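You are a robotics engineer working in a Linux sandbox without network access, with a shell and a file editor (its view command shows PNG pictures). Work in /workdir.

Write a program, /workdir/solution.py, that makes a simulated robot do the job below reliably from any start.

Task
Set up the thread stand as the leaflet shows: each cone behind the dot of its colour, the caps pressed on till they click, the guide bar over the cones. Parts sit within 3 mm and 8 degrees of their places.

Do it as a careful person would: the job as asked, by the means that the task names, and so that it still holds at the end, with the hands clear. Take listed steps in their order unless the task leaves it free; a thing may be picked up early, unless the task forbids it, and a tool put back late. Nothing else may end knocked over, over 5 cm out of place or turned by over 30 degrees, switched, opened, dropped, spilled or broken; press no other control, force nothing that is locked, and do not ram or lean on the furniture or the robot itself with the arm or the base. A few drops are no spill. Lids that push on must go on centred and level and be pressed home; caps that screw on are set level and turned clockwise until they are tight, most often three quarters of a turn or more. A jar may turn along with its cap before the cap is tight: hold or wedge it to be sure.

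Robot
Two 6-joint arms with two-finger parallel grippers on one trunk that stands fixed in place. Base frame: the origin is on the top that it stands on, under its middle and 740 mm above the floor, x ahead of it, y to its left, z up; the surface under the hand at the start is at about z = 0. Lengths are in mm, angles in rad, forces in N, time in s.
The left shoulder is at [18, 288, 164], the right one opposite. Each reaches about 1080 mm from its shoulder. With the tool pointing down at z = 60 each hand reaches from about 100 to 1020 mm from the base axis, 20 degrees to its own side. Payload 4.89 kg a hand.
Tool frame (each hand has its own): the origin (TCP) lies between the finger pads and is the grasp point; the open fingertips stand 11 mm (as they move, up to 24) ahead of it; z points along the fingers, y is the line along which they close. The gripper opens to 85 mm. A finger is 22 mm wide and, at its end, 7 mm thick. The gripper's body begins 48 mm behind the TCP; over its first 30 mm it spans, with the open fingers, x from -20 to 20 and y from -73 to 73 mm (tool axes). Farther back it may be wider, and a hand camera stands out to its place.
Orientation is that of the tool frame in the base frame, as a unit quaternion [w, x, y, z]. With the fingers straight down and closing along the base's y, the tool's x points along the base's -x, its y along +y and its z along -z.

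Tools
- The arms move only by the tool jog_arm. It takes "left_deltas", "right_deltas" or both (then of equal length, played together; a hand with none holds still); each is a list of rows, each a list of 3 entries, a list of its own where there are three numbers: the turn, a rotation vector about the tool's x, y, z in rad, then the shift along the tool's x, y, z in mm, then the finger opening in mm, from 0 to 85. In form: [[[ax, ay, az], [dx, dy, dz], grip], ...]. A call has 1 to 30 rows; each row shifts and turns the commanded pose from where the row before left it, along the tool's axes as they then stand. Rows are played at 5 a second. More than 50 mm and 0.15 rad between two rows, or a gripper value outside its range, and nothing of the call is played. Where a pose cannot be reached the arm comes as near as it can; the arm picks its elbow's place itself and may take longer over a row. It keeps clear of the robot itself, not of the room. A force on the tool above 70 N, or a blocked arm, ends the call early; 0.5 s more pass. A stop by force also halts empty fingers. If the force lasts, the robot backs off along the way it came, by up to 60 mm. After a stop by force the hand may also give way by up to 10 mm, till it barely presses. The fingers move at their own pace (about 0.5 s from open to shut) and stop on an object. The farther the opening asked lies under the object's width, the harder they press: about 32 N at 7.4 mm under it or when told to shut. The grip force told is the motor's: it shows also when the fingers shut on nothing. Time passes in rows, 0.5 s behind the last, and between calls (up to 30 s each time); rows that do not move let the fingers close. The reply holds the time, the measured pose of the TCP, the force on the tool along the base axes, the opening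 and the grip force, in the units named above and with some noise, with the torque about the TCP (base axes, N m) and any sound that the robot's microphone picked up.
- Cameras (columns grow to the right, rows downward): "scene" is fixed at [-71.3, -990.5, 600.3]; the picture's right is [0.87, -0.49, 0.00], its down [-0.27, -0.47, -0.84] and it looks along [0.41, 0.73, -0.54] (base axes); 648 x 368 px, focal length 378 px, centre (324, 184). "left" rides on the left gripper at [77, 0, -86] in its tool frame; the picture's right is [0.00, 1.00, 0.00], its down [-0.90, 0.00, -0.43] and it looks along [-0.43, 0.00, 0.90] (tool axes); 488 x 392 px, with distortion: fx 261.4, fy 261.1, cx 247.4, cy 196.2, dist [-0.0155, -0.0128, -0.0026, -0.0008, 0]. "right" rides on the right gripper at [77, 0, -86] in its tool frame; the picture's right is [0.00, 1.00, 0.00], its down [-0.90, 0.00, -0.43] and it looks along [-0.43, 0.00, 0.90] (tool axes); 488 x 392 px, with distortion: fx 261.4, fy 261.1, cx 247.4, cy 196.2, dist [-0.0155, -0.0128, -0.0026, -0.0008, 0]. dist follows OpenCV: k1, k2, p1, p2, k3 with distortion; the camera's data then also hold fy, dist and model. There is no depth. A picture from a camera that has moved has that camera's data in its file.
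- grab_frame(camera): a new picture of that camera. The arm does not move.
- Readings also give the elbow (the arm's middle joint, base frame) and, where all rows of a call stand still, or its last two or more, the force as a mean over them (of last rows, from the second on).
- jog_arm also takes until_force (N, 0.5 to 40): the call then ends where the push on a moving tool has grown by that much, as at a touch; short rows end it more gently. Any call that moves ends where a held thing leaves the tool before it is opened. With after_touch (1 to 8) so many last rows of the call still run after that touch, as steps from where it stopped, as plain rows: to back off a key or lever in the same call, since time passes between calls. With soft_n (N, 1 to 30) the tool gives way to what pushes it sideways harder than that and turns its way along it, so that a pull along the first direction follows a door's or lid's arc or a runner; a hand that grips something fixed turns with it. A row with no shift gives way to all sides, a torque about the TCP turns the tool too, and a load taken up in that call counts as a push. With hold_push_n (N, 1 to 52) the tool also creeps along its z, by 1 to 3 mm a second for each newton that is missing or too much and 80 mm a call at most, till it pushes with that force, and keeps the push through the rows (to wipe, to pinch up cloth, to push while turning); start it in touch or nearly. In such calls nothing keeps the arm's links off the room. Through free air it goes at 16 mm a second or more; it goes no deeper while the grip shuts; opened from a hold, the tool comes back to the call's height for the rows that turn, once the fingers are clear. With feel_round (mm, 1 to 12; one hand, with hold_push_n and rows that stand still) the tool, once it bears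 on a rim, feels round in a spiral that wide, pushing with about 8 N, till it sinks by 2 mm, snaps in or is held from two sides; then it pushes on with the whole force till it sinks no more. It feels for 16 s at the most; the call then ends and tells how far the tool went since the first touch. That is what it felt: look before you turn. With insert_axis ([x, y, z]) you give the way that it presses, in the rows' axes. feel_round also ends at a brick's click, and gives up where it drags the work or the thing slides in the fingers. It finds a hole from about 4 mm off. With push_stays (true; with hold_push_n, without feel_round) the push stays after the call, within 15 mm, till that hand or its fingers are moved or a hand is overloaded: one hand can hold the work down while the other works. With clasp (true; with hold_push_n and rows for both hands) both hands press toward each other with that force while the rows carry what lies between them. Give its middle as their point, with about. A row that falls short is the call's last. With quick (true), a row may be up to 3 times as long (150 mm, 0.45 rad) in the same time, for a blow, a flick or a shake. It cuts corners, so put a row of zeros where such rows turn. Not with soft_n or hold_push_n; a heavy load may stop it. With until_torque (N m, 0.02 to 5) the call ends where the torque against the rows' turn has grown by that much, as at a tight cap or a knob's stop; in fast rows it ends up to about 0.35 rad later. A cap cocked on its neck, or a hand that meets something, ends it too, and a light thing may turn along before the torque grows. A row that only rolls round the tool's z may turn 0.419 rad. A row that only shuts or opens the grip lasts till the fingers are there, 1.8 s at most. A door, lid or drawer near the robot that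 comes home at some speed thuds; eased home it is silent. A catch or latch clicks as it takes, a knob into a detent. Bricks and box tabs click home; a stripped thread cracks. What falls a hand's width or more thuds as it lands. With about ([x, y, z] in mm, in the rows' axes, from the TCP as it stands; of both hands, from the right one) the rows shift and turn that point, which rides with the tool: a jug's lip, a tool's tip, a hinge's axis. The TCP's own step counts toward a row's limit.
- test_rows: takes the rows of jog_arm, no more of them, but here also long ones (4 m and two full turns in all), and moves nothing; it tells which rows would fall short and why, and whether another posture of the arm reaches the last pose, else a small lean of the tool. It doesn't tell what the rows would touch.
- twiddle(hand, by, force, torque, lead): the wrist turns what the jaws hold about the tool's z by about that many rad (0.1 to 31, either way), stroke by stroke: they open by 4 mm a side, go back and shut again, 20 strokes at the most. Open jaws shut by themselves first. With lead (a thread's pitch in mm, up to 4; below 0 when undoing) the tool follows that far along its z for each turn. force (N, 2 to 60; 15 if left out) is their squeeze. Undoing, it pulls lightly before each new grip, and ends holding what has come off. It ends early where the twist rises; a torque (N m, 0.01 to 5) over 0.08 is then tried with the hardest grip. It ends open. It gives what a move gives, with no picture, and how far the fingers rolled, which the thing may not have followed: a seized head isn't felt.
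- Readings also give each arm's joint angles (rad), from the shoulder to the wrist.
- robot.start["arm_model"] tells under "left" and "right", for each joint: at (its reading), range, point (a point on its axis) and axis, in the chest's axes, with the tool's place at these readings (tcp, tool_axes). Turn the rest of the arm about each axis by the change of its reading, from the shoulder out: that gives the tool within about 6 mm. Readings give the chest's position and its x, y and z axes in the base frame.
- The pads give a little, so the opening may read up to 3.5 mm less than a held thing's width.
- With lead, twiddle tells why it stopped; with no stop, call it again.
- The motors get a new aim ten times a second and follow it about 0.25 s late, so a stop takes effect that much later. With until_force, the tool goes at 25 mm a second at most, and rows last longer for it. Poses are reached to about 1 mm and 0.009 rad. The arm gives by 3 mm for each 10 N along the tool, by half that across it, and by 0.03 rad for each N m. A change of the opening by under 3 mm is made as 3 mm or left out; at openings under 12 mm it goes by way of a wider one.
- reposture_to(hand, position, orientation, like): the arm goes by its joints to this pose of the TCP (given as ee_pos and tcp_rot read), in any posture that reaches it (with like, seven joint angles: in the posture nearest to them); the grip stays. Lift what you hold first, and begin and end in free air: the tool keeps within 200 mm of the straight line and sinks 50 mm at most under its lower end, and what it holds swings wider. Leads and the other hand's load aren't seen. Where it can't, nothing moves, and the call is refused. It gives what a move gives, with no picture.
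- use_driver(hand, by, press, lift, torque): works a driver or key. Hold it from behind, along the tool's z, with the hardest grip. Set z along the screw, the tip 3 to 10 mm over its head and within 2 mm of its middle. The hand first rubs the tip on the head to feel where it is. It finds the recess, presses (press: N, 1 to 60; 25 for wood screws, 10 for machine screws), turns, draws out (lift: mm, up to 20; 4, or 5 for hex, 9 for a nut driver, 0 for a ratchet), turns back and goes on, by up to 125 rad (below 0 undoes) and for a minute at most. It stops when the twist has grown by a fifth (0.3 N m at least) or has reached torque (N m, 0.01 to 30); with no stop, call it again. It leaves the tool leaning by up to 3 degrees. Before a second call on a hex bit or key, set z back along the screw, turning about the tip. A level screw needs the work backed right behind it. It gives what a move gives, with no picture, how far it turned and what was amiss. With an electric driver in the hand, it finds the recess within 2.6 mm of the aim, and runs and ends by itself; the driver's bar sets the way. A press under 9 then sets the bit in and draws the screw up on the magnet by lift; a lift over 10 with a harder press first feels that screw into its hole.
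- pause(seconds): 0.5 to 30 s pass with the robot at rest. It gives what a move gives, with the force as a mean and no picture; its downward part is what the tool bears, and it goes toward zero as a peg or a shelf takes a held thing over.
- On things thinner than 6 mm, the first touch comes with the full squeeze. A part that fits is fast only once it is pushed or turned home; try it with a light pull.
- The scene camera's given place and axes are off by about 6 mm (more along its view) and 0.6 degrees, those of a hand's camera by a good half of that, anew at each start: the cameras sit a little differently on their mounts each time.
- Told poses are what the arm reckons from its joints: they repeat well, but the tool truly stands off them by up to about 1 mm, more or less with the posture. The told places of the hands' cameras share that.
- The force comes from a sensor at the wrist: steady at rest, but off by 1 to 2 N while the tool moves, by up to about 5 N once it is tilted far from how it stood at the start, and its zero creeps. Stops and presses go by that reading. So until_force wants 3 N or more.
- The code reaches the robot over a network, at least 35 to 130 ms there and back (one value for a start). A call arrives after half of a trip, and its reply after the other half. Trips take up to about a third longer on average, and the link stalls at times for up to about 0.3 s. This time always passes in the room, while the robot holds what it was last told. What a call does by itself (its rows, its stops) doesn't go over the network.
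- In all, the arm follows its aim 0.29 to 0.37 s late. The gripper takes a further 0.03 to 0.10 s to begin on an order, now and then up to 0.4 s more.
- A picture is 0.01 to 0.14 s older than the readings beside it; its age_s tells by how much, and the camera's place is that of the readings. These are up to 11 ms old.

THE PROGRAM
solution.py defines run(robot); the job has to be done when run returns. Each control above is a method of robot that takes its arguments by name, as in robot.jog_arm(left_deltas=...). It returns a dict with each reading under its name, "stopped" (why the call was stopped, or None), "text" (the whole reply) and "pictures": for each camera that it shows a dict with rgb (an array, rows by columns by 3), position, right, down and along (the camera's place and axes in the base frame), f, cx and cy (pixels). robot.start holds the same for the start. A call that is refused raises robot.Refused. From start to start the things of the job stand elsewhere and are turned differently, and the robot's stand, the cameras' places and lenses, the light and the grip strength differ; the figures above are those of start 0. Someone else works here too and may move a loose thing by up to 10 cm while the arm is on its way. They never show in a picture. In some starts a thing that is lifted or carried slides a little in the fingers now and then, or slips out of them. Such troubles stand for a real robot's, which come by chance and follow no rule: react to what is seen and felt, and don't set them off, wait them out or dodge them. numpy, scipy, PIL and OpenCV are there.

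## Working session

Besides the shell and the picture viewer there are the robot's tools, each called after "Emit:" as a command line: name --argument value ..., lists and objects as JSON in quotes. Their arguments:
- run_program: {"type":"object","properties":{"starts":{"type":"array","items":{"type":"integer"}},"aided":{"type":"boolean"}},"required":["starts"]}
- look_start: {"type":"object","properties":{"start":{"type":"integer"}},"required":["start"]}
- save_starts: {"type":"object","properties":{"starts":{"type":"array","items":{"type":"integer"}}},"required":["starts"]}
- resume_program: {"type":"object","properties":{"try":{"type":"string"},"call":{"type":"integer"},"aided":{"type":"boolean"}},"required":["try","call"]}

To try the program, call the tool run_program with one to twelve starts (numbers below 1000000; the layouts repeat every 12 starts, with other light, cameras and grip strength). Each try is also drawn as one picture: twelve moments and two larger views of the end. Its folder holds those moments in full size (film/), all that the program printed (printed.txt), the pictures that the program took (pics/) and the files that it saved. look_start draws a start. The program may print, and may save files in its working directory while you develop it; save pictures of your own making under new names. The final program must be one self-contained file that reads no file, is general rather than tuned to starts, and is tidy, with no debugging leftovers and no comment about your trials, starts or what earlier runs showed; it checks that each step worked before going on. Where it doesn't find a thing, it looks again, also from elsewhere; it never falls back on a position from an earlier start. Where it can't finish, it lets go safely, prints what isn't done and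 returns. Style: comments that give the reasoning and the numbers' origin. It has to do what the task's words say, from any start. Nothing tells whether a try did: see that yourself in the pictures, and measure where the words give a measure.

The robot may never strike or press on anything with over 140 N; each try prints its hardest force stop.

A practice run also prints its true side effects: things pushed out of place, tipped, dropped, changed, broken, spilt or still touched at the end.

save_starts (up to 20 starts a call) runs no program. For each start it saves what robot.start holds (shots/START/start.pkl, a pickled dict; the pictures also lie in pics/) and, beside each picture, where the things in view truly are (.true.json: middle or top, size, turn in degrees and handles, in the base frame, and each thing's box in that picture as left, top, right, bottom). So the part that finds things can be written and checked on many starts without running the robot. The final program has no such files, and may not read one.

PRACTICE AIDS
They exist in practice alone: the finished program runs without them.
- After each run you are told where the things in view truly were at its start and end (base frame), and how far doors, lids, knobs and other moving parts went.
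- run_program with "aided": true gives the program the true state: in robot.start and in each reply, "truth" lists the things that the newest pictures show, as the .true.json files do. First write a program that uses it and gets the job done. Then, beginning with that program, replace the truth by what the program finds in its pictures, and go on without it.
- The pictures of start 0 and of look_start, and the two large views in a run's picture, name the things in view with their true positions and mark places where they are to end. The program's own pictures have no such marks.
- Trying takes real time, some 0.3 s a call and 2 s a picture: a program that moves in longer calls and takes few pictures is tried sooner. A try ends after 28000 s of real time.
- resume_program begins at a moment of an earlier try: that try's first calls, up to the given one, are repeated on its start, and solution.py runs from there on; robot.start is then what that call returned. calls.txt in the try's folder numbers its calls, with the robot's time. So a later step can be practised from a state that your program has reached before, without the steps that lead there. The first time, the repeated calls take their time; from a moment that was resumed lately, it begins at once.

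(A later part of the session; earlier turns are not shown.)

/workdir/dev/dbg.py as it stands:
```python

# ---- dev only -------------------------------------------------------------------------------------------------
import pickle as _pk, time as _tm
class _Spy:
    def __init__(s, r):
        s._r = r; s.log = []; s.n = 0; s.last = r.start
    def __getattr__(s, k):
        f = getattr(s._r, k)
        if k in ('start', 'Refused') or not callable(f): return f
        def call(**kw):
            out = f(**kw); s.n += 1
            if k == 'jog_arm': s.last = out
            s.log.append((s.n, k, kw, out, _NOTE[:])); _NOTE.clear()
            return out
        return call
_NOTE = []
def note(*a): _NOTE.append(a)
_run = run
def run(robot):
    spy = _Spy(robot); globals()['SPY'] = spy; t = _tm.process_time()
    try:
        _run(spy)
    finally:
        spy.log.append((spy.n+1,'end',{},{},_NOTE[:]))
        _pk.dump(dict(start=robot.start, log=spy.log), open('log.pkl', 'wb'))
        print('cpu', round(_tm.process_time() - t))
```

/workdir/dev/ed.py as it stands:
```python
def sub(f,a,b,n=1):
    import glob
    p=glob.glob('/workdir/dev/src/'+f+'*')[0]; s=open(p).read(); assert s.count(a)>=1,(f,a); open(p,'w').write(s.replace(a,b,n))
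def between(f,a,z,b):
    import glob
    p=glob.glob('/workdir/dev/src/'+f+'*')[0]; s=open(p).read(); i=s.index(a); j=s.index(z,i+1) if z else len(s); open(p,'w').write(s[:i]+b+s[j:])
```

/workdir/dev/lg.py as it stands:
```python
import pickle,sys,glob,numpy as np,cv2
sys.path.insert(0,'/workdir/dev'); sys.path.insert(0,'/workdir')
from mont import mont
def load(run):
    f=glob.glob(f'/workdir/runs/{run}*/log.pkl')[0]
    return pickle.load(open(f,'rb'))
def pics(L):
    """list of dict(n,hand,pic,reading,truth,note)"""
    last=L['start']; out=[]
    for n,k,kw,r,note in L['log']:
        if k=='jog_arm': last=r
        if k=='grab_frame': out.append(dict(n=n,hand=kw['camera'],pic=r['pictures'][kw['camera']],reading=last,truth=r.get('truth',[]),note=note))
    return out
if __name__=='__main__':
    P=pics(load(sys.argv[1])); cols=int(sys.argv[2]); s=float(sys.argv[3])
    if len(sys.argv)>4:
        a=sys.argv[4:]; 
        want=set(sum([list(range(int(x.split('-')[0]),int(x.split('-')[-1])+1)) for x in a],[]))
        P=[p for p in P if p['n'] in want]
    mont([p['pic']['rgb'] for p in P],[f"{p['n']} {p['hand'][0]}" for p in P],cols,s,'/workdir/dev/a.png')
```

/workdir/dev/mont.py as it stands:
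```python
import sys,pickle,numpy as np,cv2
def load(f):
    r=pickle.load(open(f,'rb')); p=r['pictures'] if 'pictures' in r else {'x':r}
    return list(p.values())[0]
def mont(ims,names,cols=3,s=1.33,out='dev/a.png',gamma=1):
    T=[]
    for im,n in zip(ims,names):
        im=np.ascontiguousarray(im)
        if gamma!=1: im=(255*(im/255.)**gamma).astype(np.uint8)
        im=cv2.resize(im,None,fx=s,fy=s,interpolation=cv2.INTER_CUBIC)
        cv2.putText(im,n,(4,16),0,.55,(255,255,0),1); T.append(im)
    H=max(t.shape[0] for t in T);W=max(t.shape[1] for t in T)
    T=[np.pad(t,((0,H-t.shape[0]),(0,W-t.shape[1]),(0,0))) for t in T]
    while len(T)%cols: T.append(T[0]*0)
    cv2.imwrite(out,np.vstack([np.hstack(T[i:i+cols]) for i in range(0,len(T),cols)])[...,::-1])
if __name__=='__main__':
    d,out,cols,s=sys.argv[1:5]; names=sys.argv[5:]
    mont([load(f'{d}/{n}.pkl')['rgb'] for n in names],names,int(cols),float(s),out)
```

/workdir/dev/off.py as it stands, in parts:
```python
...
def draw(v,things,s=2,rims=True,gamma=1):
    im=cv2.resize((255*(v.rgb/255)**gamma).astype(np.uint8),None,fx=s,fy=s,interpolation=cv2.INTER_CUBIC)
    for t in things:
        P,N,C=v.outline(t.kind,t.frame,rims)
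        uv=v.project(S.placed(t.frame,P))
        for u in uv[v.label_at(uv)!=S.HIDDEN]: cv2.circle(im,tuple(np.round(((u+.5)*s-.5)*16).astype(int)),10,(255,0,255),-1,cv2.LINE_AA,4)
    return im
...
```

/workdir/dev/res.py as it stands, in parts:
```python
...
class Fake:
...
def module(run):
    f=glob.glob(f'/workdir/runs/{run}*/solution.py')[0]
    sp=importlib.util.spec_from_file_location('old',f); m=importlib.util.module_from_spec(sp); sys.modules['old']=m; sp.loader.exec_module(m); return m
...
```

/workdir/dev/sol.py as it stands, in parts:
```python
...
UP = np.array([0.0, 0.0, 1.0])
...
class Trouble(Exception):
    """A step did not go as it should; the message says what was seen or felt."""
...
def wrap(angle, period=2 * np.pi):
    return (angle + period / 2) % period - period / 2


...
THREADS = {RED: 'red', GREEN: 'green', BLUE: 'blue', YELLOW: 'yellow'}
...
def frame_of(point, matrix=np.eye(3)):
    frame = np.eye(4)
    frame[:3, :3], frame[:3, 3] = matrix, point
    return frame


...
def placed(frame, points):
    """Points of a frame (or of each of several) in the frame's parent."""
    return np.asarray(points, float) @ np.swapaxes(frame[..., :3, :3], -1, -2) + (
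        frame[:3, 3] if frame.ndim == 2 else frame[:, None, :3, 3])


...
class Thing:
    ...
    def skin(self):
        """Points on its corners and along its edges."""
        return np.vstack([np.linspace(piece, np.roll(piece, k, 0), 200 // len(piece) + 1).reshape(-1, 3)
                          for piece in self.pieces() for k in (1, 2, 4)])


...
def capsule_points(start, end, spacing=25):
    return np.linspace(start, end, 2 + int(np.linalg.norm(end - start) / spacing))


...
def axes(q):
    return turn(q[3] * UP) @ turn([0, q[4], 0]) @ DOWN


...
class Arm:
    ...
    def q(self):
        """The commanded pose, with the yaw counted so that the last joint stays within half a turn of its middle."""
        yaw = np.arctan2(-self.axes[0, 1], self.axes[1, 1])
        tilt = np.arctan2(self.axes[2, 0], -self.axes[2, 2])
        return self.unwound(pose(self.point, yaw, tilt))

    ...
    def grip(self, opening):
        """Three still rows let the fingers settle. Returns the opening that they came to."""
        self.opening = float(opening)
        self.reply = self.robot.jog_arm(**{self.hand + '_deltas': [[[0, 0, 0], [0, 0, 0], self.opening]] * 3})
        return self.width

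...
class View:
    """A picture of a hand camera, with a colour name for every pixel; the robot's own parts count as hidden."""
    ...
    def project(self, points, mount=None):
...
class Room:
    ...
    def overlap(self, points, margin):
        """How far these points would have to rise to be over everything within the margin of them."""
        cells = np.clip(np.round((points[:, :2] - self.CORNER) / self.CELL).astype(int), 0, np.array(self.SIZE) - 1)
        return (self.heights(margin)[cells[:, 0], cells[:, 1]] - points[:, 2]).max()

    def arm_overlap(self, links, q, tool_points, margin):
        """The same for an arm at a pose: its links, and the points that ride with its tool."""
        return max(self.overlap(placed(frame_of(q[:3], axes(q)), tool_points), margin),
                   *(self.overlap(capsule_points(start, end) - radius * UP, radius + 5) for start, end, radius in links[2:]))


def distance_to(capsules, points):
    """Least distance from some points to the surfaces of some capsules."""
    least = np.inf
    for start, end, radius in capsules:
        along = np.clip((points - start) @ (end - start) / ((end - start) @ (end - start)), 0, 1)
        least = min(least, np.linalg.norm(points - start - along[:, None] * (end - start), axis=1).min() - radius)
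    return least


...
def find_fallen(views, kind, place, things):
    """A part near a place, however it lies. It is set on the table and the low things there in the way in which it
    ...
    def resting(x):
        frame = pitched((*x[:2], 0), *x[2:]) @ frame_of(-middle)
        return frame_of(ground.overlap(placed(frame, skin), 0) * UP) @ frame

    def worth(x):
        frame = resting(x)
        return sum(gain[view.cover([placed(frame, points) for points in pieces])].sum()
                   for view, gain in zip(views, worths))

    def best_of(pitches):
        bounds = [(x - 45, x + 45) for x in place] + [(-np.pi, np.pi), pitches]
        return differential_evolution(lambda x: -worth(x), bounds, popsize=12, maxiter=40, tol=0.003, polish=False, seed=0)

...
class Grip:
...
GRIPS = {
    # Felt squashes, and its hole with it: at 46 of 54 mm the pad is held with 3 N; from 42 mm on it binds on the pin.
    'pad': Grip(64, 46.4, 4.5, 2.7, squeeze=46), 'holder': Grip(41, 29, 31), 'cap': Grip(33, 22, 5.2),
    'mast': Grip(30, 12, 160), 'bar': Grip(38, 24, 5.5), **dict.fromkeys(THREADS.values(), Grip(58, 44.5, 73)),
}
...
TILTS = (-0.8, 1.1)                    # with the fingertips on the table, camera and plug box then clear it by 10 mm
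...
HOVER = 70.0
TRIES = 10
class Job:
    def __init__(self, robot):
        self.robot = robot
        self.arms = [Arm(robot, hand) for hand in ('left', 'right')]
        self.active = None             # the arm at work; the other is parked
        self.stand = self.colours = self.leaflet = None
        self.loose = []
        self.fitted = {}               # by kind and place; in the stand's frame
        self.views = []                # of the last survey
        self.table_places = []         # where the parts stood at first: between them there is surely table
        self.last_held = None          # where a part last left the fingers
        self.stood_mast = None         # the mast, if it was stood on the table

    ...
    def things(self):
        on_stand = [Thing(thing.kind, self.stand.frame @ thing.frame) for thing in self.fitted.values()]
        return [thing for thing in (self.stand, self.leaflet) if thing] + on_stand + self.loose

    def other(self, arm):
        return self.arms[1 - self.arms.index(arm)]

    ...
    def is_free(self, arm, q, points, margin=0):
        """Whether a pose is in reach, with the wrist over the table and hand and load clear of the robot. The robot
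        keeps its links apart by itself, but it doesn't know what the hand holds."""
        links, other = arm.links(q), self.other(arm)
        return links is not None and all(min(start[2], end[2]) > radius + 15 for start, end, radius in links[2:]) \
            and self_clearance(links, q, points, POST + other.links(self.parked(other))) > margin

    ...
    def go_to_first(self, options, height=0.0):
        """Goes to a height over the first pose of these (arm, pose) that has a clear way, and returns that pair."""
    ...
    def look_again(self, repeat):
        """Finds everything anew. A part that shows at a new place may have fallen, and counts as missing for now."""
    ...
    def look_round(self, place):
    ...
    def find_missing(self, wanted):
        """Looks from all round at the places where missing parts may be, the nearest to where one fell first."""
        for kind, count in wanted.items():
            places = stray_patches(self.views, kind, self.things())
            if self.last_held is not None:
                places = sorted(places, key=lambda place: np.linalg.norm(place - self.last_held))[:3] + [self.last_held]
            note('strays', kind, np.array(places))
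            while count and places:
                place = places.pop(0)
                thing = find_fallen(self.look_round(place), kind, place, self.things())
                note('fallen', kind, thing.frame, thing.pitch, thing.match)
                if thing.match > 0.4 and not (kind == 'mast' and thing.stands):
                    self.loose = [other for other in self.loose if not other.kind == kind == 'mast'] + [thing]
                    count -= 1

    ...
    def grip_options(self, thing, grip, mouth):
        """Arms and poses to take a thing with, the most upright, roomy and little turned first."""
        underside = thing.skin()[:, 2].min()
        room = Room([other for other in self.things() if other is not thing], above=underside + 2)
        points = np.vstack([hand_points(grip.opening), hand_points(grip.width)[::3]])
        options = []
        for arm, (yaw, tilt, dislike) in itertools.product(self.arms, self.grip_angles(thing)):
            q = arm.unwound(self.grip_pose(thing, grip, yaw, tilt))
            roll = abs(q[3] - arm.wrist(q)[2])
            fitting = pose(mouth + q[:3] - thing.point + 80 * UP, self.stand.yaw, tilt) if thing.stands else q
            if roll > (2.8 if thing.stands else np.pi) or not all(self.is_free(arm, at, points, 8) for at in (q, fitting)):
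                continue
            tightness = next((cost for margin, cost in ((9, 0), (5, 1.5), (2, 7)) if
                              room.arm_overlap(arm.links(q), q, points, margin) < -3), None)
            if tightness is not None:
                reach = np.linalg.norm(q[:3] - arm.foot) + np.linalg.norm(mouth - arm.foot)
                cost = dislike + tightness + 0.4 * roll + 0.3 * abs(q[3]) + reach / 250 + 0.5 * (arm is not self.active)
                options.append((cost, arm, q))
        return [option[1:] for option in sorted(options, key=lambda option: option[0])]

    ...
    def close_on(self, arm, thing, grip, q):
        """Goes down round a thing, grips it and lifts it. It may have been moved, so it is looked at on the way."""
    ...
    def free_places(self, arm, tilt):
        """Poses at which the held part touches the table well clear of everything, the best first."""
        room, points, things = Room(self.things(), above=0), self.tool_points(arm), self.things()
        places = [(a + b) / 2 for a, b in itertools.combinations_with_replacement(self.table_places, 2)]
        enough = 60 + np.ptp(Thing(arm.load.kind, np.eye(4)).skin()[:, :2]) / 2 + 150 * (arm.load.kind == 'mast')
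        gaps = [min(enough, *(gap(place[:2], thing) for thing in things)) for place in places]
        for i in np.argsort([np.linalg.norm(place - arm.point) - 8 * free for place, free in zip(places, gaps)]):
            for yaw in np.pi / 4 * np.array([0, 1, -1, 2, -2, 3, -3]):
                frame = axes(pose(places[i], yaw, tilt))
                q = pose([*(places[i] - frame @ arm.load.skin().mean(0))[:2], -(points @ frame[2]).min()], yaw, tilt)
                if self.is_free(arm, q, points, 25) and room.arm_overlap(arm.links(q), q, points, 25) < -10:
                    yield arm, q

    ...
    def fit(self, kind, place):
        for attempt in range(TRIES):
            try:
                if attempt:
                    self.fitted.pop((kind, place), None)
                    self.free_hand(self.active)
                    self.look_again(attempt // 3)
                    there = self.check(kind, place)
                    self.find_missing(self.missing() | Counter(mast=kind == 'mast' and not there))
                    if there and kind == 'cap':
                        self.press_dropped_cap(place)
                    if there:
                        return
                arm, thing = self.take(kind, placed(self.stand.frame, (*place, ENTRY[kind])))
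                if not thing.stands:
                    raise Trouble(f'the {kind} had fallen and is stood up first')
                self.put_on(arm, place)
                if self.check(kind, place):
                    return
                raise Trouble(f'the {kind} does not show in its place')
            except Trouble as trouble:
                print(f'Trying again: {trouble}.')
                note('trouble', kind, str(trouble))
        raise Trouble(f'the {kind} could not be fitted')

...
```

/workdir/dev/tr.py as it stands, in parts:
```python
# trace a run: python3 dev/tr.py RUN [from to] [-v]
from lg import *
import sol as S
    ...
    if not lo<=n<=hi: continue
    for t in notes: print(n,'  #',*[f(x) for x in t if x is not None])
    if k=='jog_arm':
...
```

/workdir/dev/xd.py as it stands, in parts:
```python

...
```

View /workdir/dev/a.png

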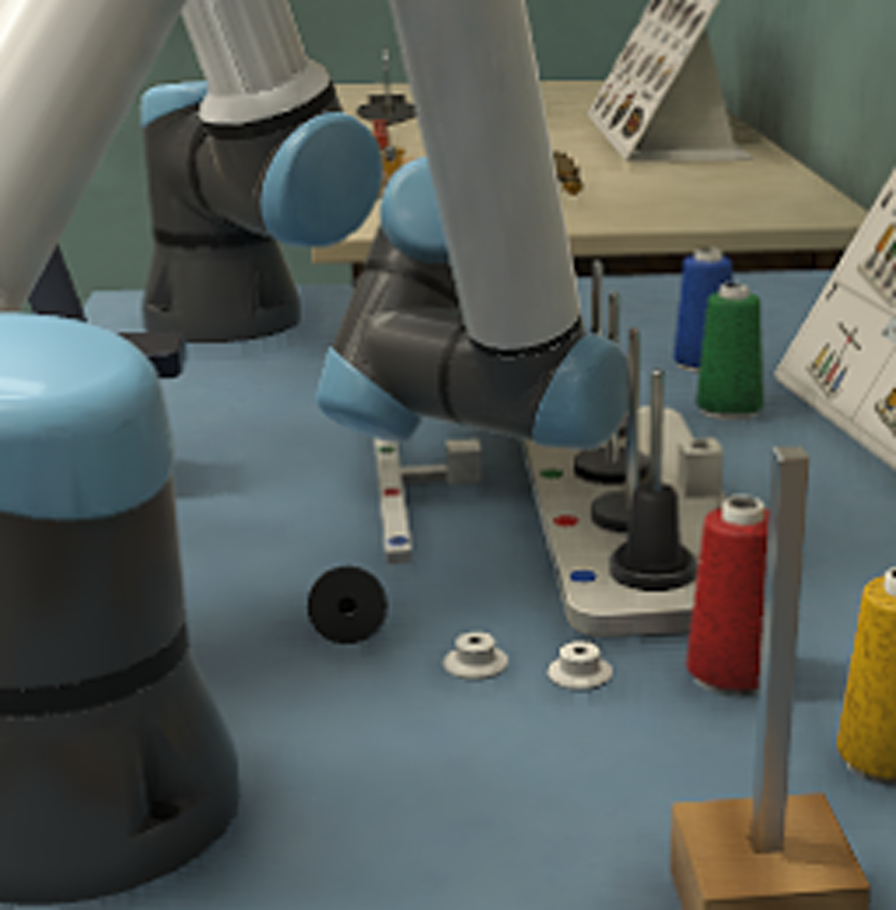

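```bash
cd /workdir/dev; python3 - <<'E'
from ed import *
between('50','    def arm_overlap','def distance_to','''    def arm_overlap(self, links, q, tool_points, margin):
        """The same for an arm at a pose: its links, and the points that ride with its tool. The wrist's housings jut
        out of their capsules, which matters where they come down among the things."""
        links = [(start, end, radius + 25 * (min(start[2], end[2]) < 210)) for start, end, radius in links[3:]]
        return max(self.overlap(placed(frame_of(q[:3], axes(q)), tool_points), margin),
                   *(self.overlap(capsule_points(start, end) - radius * UP, radius + 5) for start, end, radius in links))


''')
sub('60','min(start[2], end[2]) > radius + 15 for start, end, radius in links[2:])','min(start[2], end[2]) > radius + 45 + 2 * margin for start, end, radius in links[3:])')
sub('60',"        self.stood_mast = None ","        self.attempt = 0               # at the present step\n        self.random = np.random.default_rng(0)\n        self.stood_mast = None ")
sub('60',"    def other(self, arm):",'''    def whim(self):
        """A chance addition to a choice's cost that grows with the attempts, so that a failure isn't just repeated."""
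        return self.random.uniform(0, max(0, self.attempt - 1) / 2)

    def other(self, arm):''')
sub('60',"options.append((cost, arm, q))","options.append((cost + self.whim(), arm, q))")
sub('60',"np.argsort([np.linalg.norm(place - arm.point) - 8 * free for","np.argsort([np.linalg.norm(place - arm.point) - 8 * free + 100 * self.whim() for")
sub('60','''        for attempt in range(TRIES):
            try:
                if attempt:''','''        for self.attempt in range(TRIES):
            try:
                if self.attempt:''')
sub('60','self.look_again(attempt // 3)','self.look_again(self.attempt // 3)')
sub('60','''                thing = find_fallen(self.look_round(place), kind, place, self.things())
                note('fallen', kind, thing.frame, thing.pitch, thing.match)
                if thing.match > 0.4 ''','''                views = self.look_round(place)
                thing = find_fallen(views, kind, place, self.things())
                note('fallen', kind, thing.frame, thing.pitch, thing.match, place, _pack(views, self.things()))
                if thing.match > 0.45 ''')
s=open('dbg.py').read()
s=s.replace("_NOTE = []",'''def _pack(views, things):
    def one(v):
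        d = {k: x for k, x in v.__dict__.items() if k not in ('arm', 'smooth')}; d['rgb'] = d['rgb'].astype(np.uint8); d['mount'] = v.arm.mount.copy(); d['width'] = v.arm.width; return d
    return dict(views=[one(v) for v in views], things=[(t.kind, t.frame) for t in things])
_NOTE = []''')
open('dbg.py','w').write(s)
s=open('tr.py').read().replace("if x is not None]","if x is not None and not isinstance(x,dict)]"); open('tr.py','w').write(s)
E
cat > col2.py <<'E'
import sys,pickle,io,contextlib,numpy as np
from res import *
out=[]
def pack(v):
    d={k:x for k,x in v.__dict__.items() if k not in('arm','smooth')}; d['rgb']=d['rgb'].astype(np.uint8); d['mount']=v.arm.mount.copy(); d['width']=v.arm.width; return d
L=load('020_start44'); m=module('020_start44'); F=Fake(L); ff=m.find_fallen
def hook(views,kind,place,things):
    t=ff(views,kind,place,things); out.append((F.n,kind,place,dict(views=[pack(v) for v in views],things=[(u.kind,u.frame) for u in things]))); return t
m.find_fallen=hook
try:
    with contextlib.redirect_stdout(io.StringIO()) as s: m._run(F)
except Stop: pass
pickle.dump(out,open('/tmp/f20.pkl','wb')); print(len(out))
E
python3 col2.py
cat > ff.py <<'E'
# offline find_fallen: ff.py RUN|f20 [calls]
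import sys,pickle,time,types,numpy as np,cv2
sys.path.insert(0,'/workdir/dev')
import sol as S
from lg import load
np.set_printoptions(linewidth=200,suppress=True,precision=1)
def unpack(d):
    v=S.View.__new__(S.View); v.__dict__.update(d); v.rgb=d['rgb'].astype(np.float32); v.smooth=cv2.GaussianBlur(v.rgb,(0,0),.8)
    v.arm=types.SimpleNamespace(mount=d['mount'],width=d['width']); return v
def cases(run):
    C=pickle.load(open('/tmp/f20.pkl','rb')) if run=='f20' else [(n,t[1],t[5],t[6]) for n,k,kw,r,notes in load(run)['log'] for t in notes if t[0]=='fallen']
    return [(n,kind,place,[unpack(v) for v in d['views']],[S.Thing(*t) for t in d['things']]) for n,kind,place,d in C]
if __name__=='__main__':
    want=[int(x) for x in sys.argv[2:]]
    for n,kind,place,V,T in cases(sys.argv[1]):
        if want and n not in want: continue
        t0=time.time(); t=S.find_fallen(V,kind,place,T); print(n,kind,t.skin().mean(0),f'yaw {np.degrees(t.yaw):.0f} pitch {np.degrees(t.pitch):.0f} m {t.match:.2f} {time.time()-t0:.0f}s')
E
python3 - <<'E'
from ed import *
between('55','    def best_of','    thing = refined','''    def best_of(pitches):
        bounds = [(x - 45, x + 45) for x in place] + [(-np.pi, np.pi), pitches]
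        return differential_evolution(lambda x: -worth(x), bounds, strategy='randtobest1bin', popsize=9, maxiter=35,
                                      tol=0.01, polish=False, seed=0)

    # The search is apt to stick at one way of lying, so each range of pitch has its own. A pad or a mast is the same
    # either way up. Standing is likelier than any other one pose, so it wins a near tie.
    first, last = {'pad': (0, 2), 'mast': (1, 2), 'bar': (-4, 4)}.get(kind, (0, 4))
    lying = min((best_of(np.array([i, i + 1]) * np.pi / 4) for i in range(first, last)), key=lambda result: result.fun)
    standing = best_of((0, 0))
    rough = Thing(kind, resting(standing.x if standing.fun < 0.96 * lying.fun else lying.x))
''')
E
cd ..; dev/build.sh; cd dev; python3 ff.py f20
```

```text
8
72 holder [ 297.6 -245.1   28.1] yaw 162 pitch 128 m 0.81 4s
84 holder [ 378.5 -542.7   57.9] yaw 5 pitch 93 m 0.01 4s
93 holder [ 695.9 -172.    25.3] yaw -138 pitch 81 m 0.16 3s
105 holder [ 305.9 -244.9   28.5] yaw 33 pitch 63 m 0.26 5s
205 holder [ 297.6 -245.2   28.1] yaw 162 pitch 128 m 0.81 4s
217 holder [262.2 -55.   20.2] yaw -146 pitch 104 m 0.70 4s
303 holder [ 186.  -242.5   19.1] yaw 92 pitch 103 m 0.81 2s
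315 holder [262.  -55.1  19.8] yaw -145 pitch 103 m 0.73 4s
```

```bash
cd /workdir/dev; python3 - <<'E'
from ed import *
sub('50',"links = [(start, end, radius + 25 * (min(start[2], end[2]) < 210)) for start, end, radius in links[3:]]","links = links[2:4] + [(start, end, radius + 25 * (min(start[2], end[2]) < 210)) for start, end, radius in links[4:]]")
E
cd ..; python3 dev/res.py 018_start44 4 12; echo "SEED=1; MODES='hthh'" > dev/xs.py; dev/build.sh dev/xr.py dev/xs.py dev/xd.py
```

```text
resume at call 182
```

Emit:
resume_program --try "018_start44" --call 182 --aided true

```text
start 44: the program ran to its end; ended at 367 s after 93 calls; force stops 0; side effects: none; picture: runs/021_start44/film.png
truly, at the start (base frame, mm): thread stand base middle [380.0, -100.0, 74.0], turned -90.0 degrees; felt pad middle [174.0, 373.0, 5.0], turned 126.0 degrees; cone holder middle [246.0, -408.0, 24.0], turned 139.0 degrees; yellow thread cone middle [462.0, -423.0, 53.0], turned -81.0 degrees; felt pad middle [500.0, -32.0, 5.0], turned -152.0 degrees; cone holder middle [410.0, -617.0, 24.0], turned -1.0 degrees; green thread cone middle [495.0, 110.0, 53.0], turned -102.0 degrees; felt pad middle [117.0, -12.0, 5.0], turned -18.0 degrees; cone holder middle [112.0, -174.0, 24.0], turned -90.0 degrees; red thread cone middle [403.0, -327.0, 53.0], turned -93.0 degrees; cone holder middle [566.0, -271.0, 24.0], turned 172.0 degrees; blue thread cone middle [498.0, 231.0, 53.0], turned -106.0 degrees; square mast middle [369.0, -535.0, 111.0], turned -90.0 degrees; thread guide bar middle [249.0, -16.0, 13.0], turned -87.0 degrees; spool cap middle [259.0, -298.0, 8.0], turned 165.0 degrees; spool cap middle [342.0, 139.0, 8.0], turned 19.0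 degrees
truly, at the end (base frame, mm): thread stand base middle [380.0, -100.0, 74.0], turned -90.0 degrees; felt pad middle [371.0, 27.0, 23.0], turned 140.0 degrees; cone holder middle [246.0, -408.0, 24.0], turned 139.0 degrees; yellow thread cone middle [462.0, -423.0, 53.0], turned -81.0 degrees; felt pad middle [372.0, -227.0, 23.0], turned 177.0 degrees; cone holder middle [410.0, -617.0, 24.0], turned -1.0 degrees; green thread cone middle [495.0, 110.0, 53.0], turned -102.0 degrees; felt pad middle [372.0, -142.0, 23.0], turned -34.0 degrees; cone holder middle [112.0, -174.0, 24.0], turned -90.0 degrees; red thread cone middle [403.0, -327.0, 53.0], turned -93.0 degrees; felt pad middle [372.0, -57.0, 23.0], turned -15.0 degrees; cone holder middle [280.0, -265.0, 17.0], turned 44.0 degrees; blue thread cone middle [498.0, 231.0, 53.0], turned -106.0 degrees; square mast middle [369.0, -535.0, 111.0], turned -90.0 degrees; thread guide bar middle [249.0, -16.0, 13.0], turned -87.0 degrees; spool cap middle [258.0, -299.0, 8.0], turned 165.0 degrees
Trying again: dropped h.
Trying again: the holder had fallen and is stood up first.
Trying again: no free place for the holder.
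Trying again: no free place for the holder.
Trying again: no free place for the holder.
Trying again: no free place for the holder.
Trying again: no free place for the holder.
Trying again: no free place for the holder.
Trying again: no free place for the holder.
Trying again: no free place for the holder.
Not done: the holder could not be fitted. Still to fit: holder, holder, holder, holder, blue, red, green, yellow, cap, cap, cap, cap, mast, bar
cpu 14
```

```bash
cd /workdir/dev; python3 - <<'E'
from ed import *
sub('50',"links = links[2:4] + [(start, end, radius + 25 * (min(start[2], end[2]) < 210)) for start, end, radius in links[4:]]","wrist = [(start, end, radius + 25 * (min(start[2], end[2]) < 210)) for start, end, radius in links[4:7]]")
sub('50',"""radius + 5) for start, end, radius in links))""","""radius + 5)
                     for start, end, radius in links[2:4] + wrist + links[7:]))""")
sub('60','for start, end, radius in links[3:])','for start, end, radius in links[3:7])')
E
cd ..; dev/build.sh dev/xr.py dev/xs.py dev/xd.py
```

```text
(no output)
```

Emit:
resume_program --try "018_start44" --call 182 --aided true

```text
start 44: the program ran to its end; ended at 1365 s after 822 calls; force stops 0; side effects: none; picture: runs/022_start44/film.png
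truly, at the start (base frame, mm): thread stand base middle [380.0, -100.0, 74.0], turned -90.0 degrees; felt pad middle [174.0, 373.0, 5.0], turned 126.0 degrees; cone holder middle [246.0, -408.0, 24.0], turned 139.0 degrees; yellow thread cone middle [462.0, -423.0, 53.0], turned -81.0 degrees; felt pad middle [500.0, -32.0, 5.0], turned -152.0 degrees; cone holder middle [410.0, -617.0, 24.0], turned -1.0 degrees; green thread cone middle [495.0, 110.0, 53.0], turned -102.0 degrees; felt pad middle [117.0, -12.0, 5.0], turned -18.0 degrees; cone holder middle [112.0, -174.0, 24.0], turned -90.0 degrees; red thread cone middle [403.0, -327.0, 53.0], turned -93.0 degrees; cone holder middle [566.0, -271.0, 24.0], turned 172.0 degrees; blue thread cone middle [498.0, 231.0, 53.0], turned -106.0 degrees; square mast middle [369.0, -535.0, 111.0], turned -90.0 degrees; thread guide bar middle [249.0, -16.0, 13.0], turned -87.0 degrees; spool cap middle [259.0, -298.0, 8.0], turned 165.0 degrees; spool cap middle [342.0, 139.0, 8.0], turned 19.0 degrees
truly, at the end (base frame, mm): thread stand base middle [380.0, -100.0, 74.0], turned -90.0 degrees; felt pad middle [371.0, 27.0, 23.0], turned 140.0 degrees; cone holder middle [372.0, -228.0, 51.0], turned 143.0 degrees; yellow thread cone middle [462.0, -423.0, 53.0], turned -81.0 degrees; felt pad middle [372.0, -227.0, 23.0], turned 177.0 degrees; cone holder middle [372.0, -143.0, 51.0], turned 36.0 degrees; green thread cone middle [495.0, 110.0, 53.0], turned -102.0 degrees; felt pad middle [372.0, -142.0, 23.0], turned -34.0 degrees; cone holder middle [345.0, -109.0, 35.0], turned -62.0 degrees; red thread cone middle [403.0, -327.0, 53.0], turned -93.0 degrees; felt pad middle [372.0, -57.0, 23.0], turned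 -15.0 degrees; cone holder middle [303.0, -267.0, 18.0], turned -11.0 degrees; blue thread cone middle [498.0, 231.0, 53.0], turned -106.0 degrees; square mast middle [369.0, -535.0, 111.0], turned -90.0 degrees; thread guide bar middle [249.0, -16.0, 13.0], turned -87.0 degrees; spool cap middle [405.0, 189.0, 8.0], turned -59.0 degrees
Trying again: dropped h.
Trying again: dropped t.
Trying again: no grip on the holder clears its neighbours.
Trying again: no grip on the holder clears its neighbours.
Trying again: no grip on the holder clears its neighbours.
Trying again: no grip on the holder clears its neighbours.
Trying again: no grip on the holder clears its neighbours.
Trying again: no grip on the holder clears its neighbours.
Trying again: no grip on the holder clears its neighbours.
Trying again: no grip on the holder clears its neighbours.
Trying again: no grip on the holder clears its neighbours.
Trying again: no grip on the holder clears its neighbours.
Not done: the holder could not be fitted. Still to fit: holder, holder, blue, red, green, yellow, cap, cap, cap, cap, mast, bar
cpu 173
```

```bash
cd /workdir; python3 dev/fv.py 022_start44 | head -24; python3 - <<'E'
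import sys; sys.path.insert(0,'/workdir/dev')
from ff import *
from mont import mont
from off import draw
C=cases('022_start44'); ims=[]
for n,kind,place,V,T in C[-2:]:
    t=S.find_fallen(V,kind,place,T); ims+=[draw(v,[t],1) for v in V]
mont(ims,['']*8,4,.8,'/workdir/dev/a.png')
E
```

```text
== 022_start44
17 T dropped h
58 strays holder [[305, -274], [408, -534], [681, -203], [357, -227]] ([303, -267, 18], 103)
73  found [302, -266, 18] pitch 103 m 0.84 | err [0, 0, 1] tilt 103
73 strays cap [[254, -306], [635, 188], [321, -763], [357, -227]]
79  found [254, -306, 8] pitch 4 m 0.90 | err [-1, 1, 1] tilt 0
127 T dropped t
167 strays holder [[350, -102], [305, -273], [675, -210], [371, -141]] ([344, -109, 35], 103) ([303, -267, 18], 103)
181  found [343, -108, 36] pitch 106 m 0.74 | err [0, 1, 2] tilt 103
193  found [302, -266, 18] pitch 103 m 0.83 | err [0, 0, 1] tilt 103
215 T no grip on the holder clears its neighbours
252 strays holder [[351, -103], [305, -273], [447, -5], [372, -141]] ([345, -109, 35], 103) ([303, -267, 18], 103)
266  found [344, -108, 36] pitch 108 m 0.69 | err [-1, 1, 2] tilt 103
278  found [302, -266, 18] pitch 104 m 0.85 | err [0, 0, 0] tilt 103
278 T no grip on the holder clears its neighbours
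315 strays holder [[350, -104], [305, -273], [677, -209], [372, -141]] ([345, -109, 35], 103) ([303, -267, 18], 103)
329  found [344, -108, 36] pitch 108 m 0.70 | err [-1, 1, 2] tilt 103
341  found [302, -266, 18] pitch 103 m 0.87 | err [0, 0, 0] tilt 103
341 T no grip on the holder clears its neighbours
378 strays holder [[352, -105], [304, -273], [690, -202], [372, -141]] ([345, -109, 35], 103) ([303, -267, 18], 103)
392  found [344, -108, 36] pitch 106 m 0.73 | err [-1, 1, 1] tilt 103
404  found [302, -266, 18] pitch 103 m 0.84 | err [0, 0, 1] tilt 103
404 T no grip on the holder clears its neighbours
441 strays holder [[351, -104], [305, -273], [697, -195], [372, -141]] ([345, -109, 35], 103) ([303, -267, 18], 103)
```

View /workdir/dev/a.png

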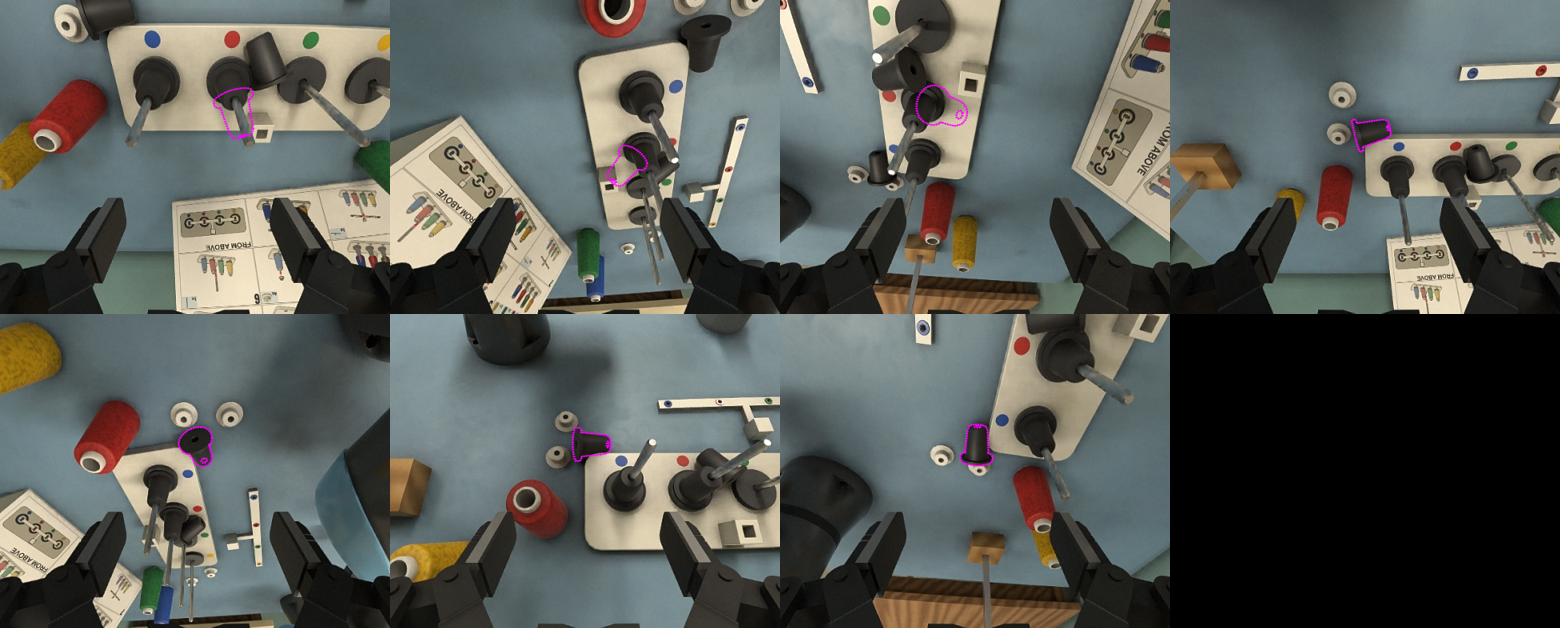

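```bash
cd /workdir/dev; python3 - <<'E'
from ed import *
between('60','# A fallen part is taken','# Heights of','''# A fallen part is best taken at its middle, so that it doesn't swing. The other grips are for cramped places.
FALLEN_GRIPS = {
    'pad': [Grip(68, 46.4, 4.5, 2, squeeze=46), Grip(61, 46.4, 4.5, 0, squeeze=46)],
    'holder': [Grip(58, 32, 24, 9), Grip(41, 29, 34, 5), Grip(54, 46, 2, 3), Grip(54, 46, 2, 0.5)],
    'cap': [Grip(48, 35, 2.5, 6), Grip(43, 35, 2.5, 2)],
    'mast': [Grip(26, 12, height, 3.5) for height in (105, 75, 135, 45, 165)],
    'bar': [Grip(40, 24, 13, 6)],
    **dict.fromkeys(THREADS.values(), [Grip(68, 49, 55, 10), Grip(57, 45, 80, 4), Grip(65, 54, 20, 4)]),
}
''')
between('60','        # The hand leans toward the top','    def grip_options','''        # The hand leans toward the top of a fallen part, so that it can lean the other way to stand it up. The jaws
        # turn a part that is a little askew, and a round one on its head can be taken from any side.
        on_head = abs(thing.pitch) > np.pi - 0.15 and thing.kind != 'bar'
        askews = np.arange(12) * np.pi / 12 if on_head else (0, 0.2, -0.2)
        return [(thing.yaw + half + askew, tilt,
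                 abs(tilt) + 30 * abs(tilt - pitch - np.clip(tilt - pitch, *TILTS)) + 60 * abs(askew) * (not on_head))
                for half, pitch in ((0, thing.pitch), (np.pi, -thing.pitch)) for askew in askews
                for tilt in np.linspace(*TILTS, 20)]

''')
between('60','''            grip = (GRIPS if''','        raise Trouble(f\'no grip on','''            for grip in [GRIPS[kind]] if thing.stands else FALLEN_GRIPS[kind]:
                for arm in self.arms:
                    arm.opening = grip.opening
                arm, q = self.go_to_first(self.grip_options(thing, grip, mouth), HOVER)
                if arm:
                    self.close_on(arm, thing, grip, q)
                    return arm, thing
''')
E
cd ..; dev/build.sh; cd dev; cat > gp.py <<'E'
# gp.py RUN [calls]: grips that the planner has for the fallen parts found
from ff import *
L=load(sys.argv[1]); want=[int(x) for x in sys.argv[2:]]
class R: start=L['start']
for n,k,kw,r,notes in L['log']:
  for t in notes:
    if t[0]=='fallen' and t[4]>.45 and (not want or n in want):
        j=S.Job(R); T=[S.Thing(*u) for u in t[6]['things']]; j.stand=T[0]; j.loose=T[1:]; th=S.Thing(t[1],t[2]); j.active=j.arms[0]
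        for g in ([S.GRIPS[th.kind]] if th.stands else S.FALLEN_GRIPS[th.kind]):
            t0=time.time(); o=j.grip_options(th,g,j.stand.point+[43,0,149]); print(n,th.kind,f'{th.pitch:.2f}',g.height,g.depth,len(o),o and (o[0][0].hand,np.round(o[0][1],1),round(S.wrap(o[0][1][3]-th.yaw,np.pi),2)),f'{time.time()-t0:.1f}s')
E
python3 gp.py 022_start44 181 193
```

```text
181 holder 1.84 24 9 10 ('right', array([ 332.2, -111. ,   51.7,    3.4,    0.8]), np.float64(-0.2)) 1.4s
181 holder 1.84 34 5 44 ('right', array([ 323.3, -115.2,   53.2,    0.2,   -0.8]), np.float64(-0.2)) 1.2s
181 holder 1.84 2 3 0 [] 1.4s
181 holder 1.84 2 0.5 0 [] 1.3s
193 holder 1.80 24 9 0 [] 1.2s
193 holder 1.80 34 5 0 [] 1.2s
193 holder 1.80 2 3 29 ('right', array([ 305.7, -288.4,   43.1,   -1.4,    0.1]), np.float64(0.0)) 1.1s
193 holder 1.80 2 0.5 69 ('right', array([ 305.4, -285.7,   46.4,   -1.4,   -0.2]), np.float64(0.0)) 1.2s
```

```bash
cd /workdir; dev/build.sh dev/xr.py dev/xs.py dev/xd.py
```

```text
(no output)
```

Emit:
resume_program --try "018_start44" --call 182 --aided true

```text
start 44: the program ran to its end; ended at 1775 s after 1141 calls; force stops 0; side effects: none; picture: runs/023_start44/film.png
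truly, at the start (base frame, mm): thread stand base middle [380.0, -100.0, 74.0], turned -90.0 degrees; felt pad middle [174.0, 373.0, 5.0], turned 126.0 degrees; cone holder middle [246.0, -408.0, 24.0], turned 139.0 degrees; yellow thread cone middle [462.0, -423.0, 53.0], turned -81.0 degrees; felt pad middle [500.0, -32.0, 5.0], turned -152.0 degrees; cone holder middle [410.0, -617.0, 24.0], turned -1.0 degrees; green thread cone middle [495.0, 110.0, 53.0], turned -102.0 degrees; felt pad middle [117.0, -12.0, 5.0], turned -18.0 degrees; cone holder middle [112.0, -174.0, 24.0], turned -90.0 degrees; red thread cone middle [403.0, -327.0, 53.0], turned -93.0 degrees; cone holder middle [566.0, -271.0, 24.0], turned 172.0 degrees; blue thread cone middle [498.0, 231.0, 53.0], turned -106.0 degrees; square mast middle [369.0, -535.0, 111.0], turned -90.0 degrees; thread guide bar middle [249.0, -16.0, 13.0], turned -87.0 degrees; spool cap middle [259.0, -298.0, 8.0], turned 165.0 degrees; spool cap middle [342.0, 139.0, 8.0], turned 19.0 degrees
truly, at the end (base frame, mm): thread stand base middle [380.0, -100.0, 74.0], turned -90.0 degrees; felt pad middle [371.0, 27.0, 23.0], turned 140.0 degrees; cone holder middle [372.0, -58.0, 51.0], turned 76.0 degrees; yellow thread cone middle [462.0, -423.0, 53.0], turned -81.0 degrees; felt pad middle [372.0, -227.0, 23.0], turned 177.0 degrees; cone holder middle [387.0, -14.0, 42.0], turned 47.0 degrees; green thread cone middle [495.0, 110.0, 53.0], turned -102.0 degrees; felt pad middle [372.0, -142.0, 23.0], turned -34.0 degrees; cone holder middle [372.0, -142.0, 51.0], turned -167.0 degrees; red thread cone middle [403.0, -327.0, 53.0], turned -93.0 degrees; felt pad middle [372.0, -57.0, 23.0], turned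 -15.0 degrees; cone holder middle [372.0, -227.0, 51.0], turned 163.0 degrees; blue thread cone middle [498.0, 231.0, 53.0], turned -106.0 degrees; square mast middle [369.0, -535.0, 111.0], turned -90.0 degrees; thread guide bar middle [246.0, -15.0, 13.0], turned -87.0 degrees; spool cap middle [259.0, -298.0, 8.0], turned 165.0 degrees
Trying again: dropped h.
Trying again: the holder had fallen and is stood up first.
Trying again: the holder had fallen and is stood up first.
Trying again: dropped t.
Trying again: the holder had fallen and is stood up first.
Trying again: dropped h.
Trying again: the holder had fallen and is stood up first.
Trying again: dropped h.
Trying again: the holder is not where it was.
Trying again: the hand touched something 10 mm short of the holder.
Trying again: the holder is not where it was.
Trying again: the holder is not where it was.
Trying again: the holder is not where it was.
Trying again: the hand touched something 6 mm short of the holder.
Trying again: the holder is not where it was.
Trying again: no grip on the holder clears its neighbours.
Trying again: the hand touched something 26 mm short of the holder.
Not done: the holder could not be fitted. Still to fit: holder, blue, red, green, yellow, cap, cap, cap, cap, mast, bar
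cpu 196
```

```bash
cd /workdir; python3 dev/fv.py 023_start44 | tail -32; cat > dev/sh.py <<'E'
# sh.py RUN calls... : the fits of the fallen parts drawn into their views
from ff import *
from mont import mont
from off import draw
ims=[]; want=[int(x) for x in sys.argv[2:]]
for n,k,kw,r,notes in load(sys.argv[1])['log']:
    for t in notes:
        if t[0]=='fallen' and n in want:
            for d in t[6]['views']:
                v=unpack(d); th=S.Thing(t[1],t[2]); im=draw(v,[th],2); u=v.project(th.skin().mean(0))*2
                x,y=np.clip(u.astype(int)-170,0,[976-340,784-340]); ims.append(im[y:y+340,x:x+340])
mont(ims,['']*len(ims),4,1,'/workdir/dev/a.png')
E
```

```text
659 strays holder [[398, -13], [580, 185], [644, 144], [375, 21]] ([388, -12, 42], 180)
671  found [395, -9, 48] pitch 11 m 0.61 | err [7, 2, 6] tilt 180
678 T the hand touched something 10 mm short of the holder
716 strays holder [[399, -9], [602, 170], [691, -202], [375, 21]] ([388, -12, 42], 180)
728  found [395, -9, 50] pitch -0 m 0.41 | err [7, 2, 9] tilt 180
739  found [641, 138, 27] pitch 78 m 0.27 | err [254, 151, -14] tilt 180
751  found [693, -172, 26] pitch 81 m 0.07 | err [322, -31, -25] tilt 0
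763  found [396, -10, 46] pitch 10 m 0.45 | err [8, 2, 5] tilt 180
768 T the holder is not where it was
805 strays holder [[399, -9], [601, 169], [693, -202], [375, 21]] ([388, -12, 42], 180)
817  found [395, -8, 48] pitch 9 m 0.59 | err [7, 3, 6] tilt 180
820 T the holder is not where it was
857 strays holder [[399, -9], [608, 165], [692, -201], [375, 21]] ([388, -12, 42], 180)
869  found [395, -7, 50] pitch -0 m 0.46 | err [7, 5, 8] tilt 180
872 T the holder is not where it was
909 strays holder [[398, -13], [640, 147], [523, 703], [375, 21]] ([388, -12, 42], 180)
921  found [393, -8, 50] pitch -0 m 0.48 | err [6, 3, 9] tilt 180
926 T the hand touched something 6 mm short of the holder
963 strays holder [[398, -13], [634, 151], [408, -532], [375, 21]] ([388, -12, 42], 180)
975  found [396, -5, 50] pitch -0 m 0.33 | err [9, 6, 8] tilt 180
984  found [665, 121, 22] pitch 122 m 0.45 | err [277, 133, -20] tilt 180
998  found [371, -535, 59] pitch 1 m 0.01 | err [-1, -309, 9] tilt 0
1010  found [395, -9, 47] pitch 11 m 0.50 | err [8, 2, 5] tilt 180
1015 T the holder is not where it was
1052 strays holder [[398, -12], [633, 150], [408, -533], [375, 21]] ([388, -12, 42], 180)
1064  found [396, -10, 50] pitch -0 m 0.40 | err [8, 1, 8] tilt 180
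1075  found [665, 116, 31] pitch 59 m 0.63 | err [277, 129, -10] tilt 180
1075 T no grip on the holder clears its neighbours
1112 strays holder [[394, -12], [444, 2], [447, -155], [375, 21]] ([388, -12, 42], 180)
1124  found [393, -8, 50] pitch -0 m 0.44 | err [6, 4, 8] tilt 180
1135  found [399, -5, 42] pitch 144 m 0.47 | err [11, 6, 1] tilt 180
1140 T the hand touched something 26 mm short of the holder
```

```bash
cd /workdir/dev; python3 sh.py 023_start44 671 1075 1135
```

```text
(no output)
```

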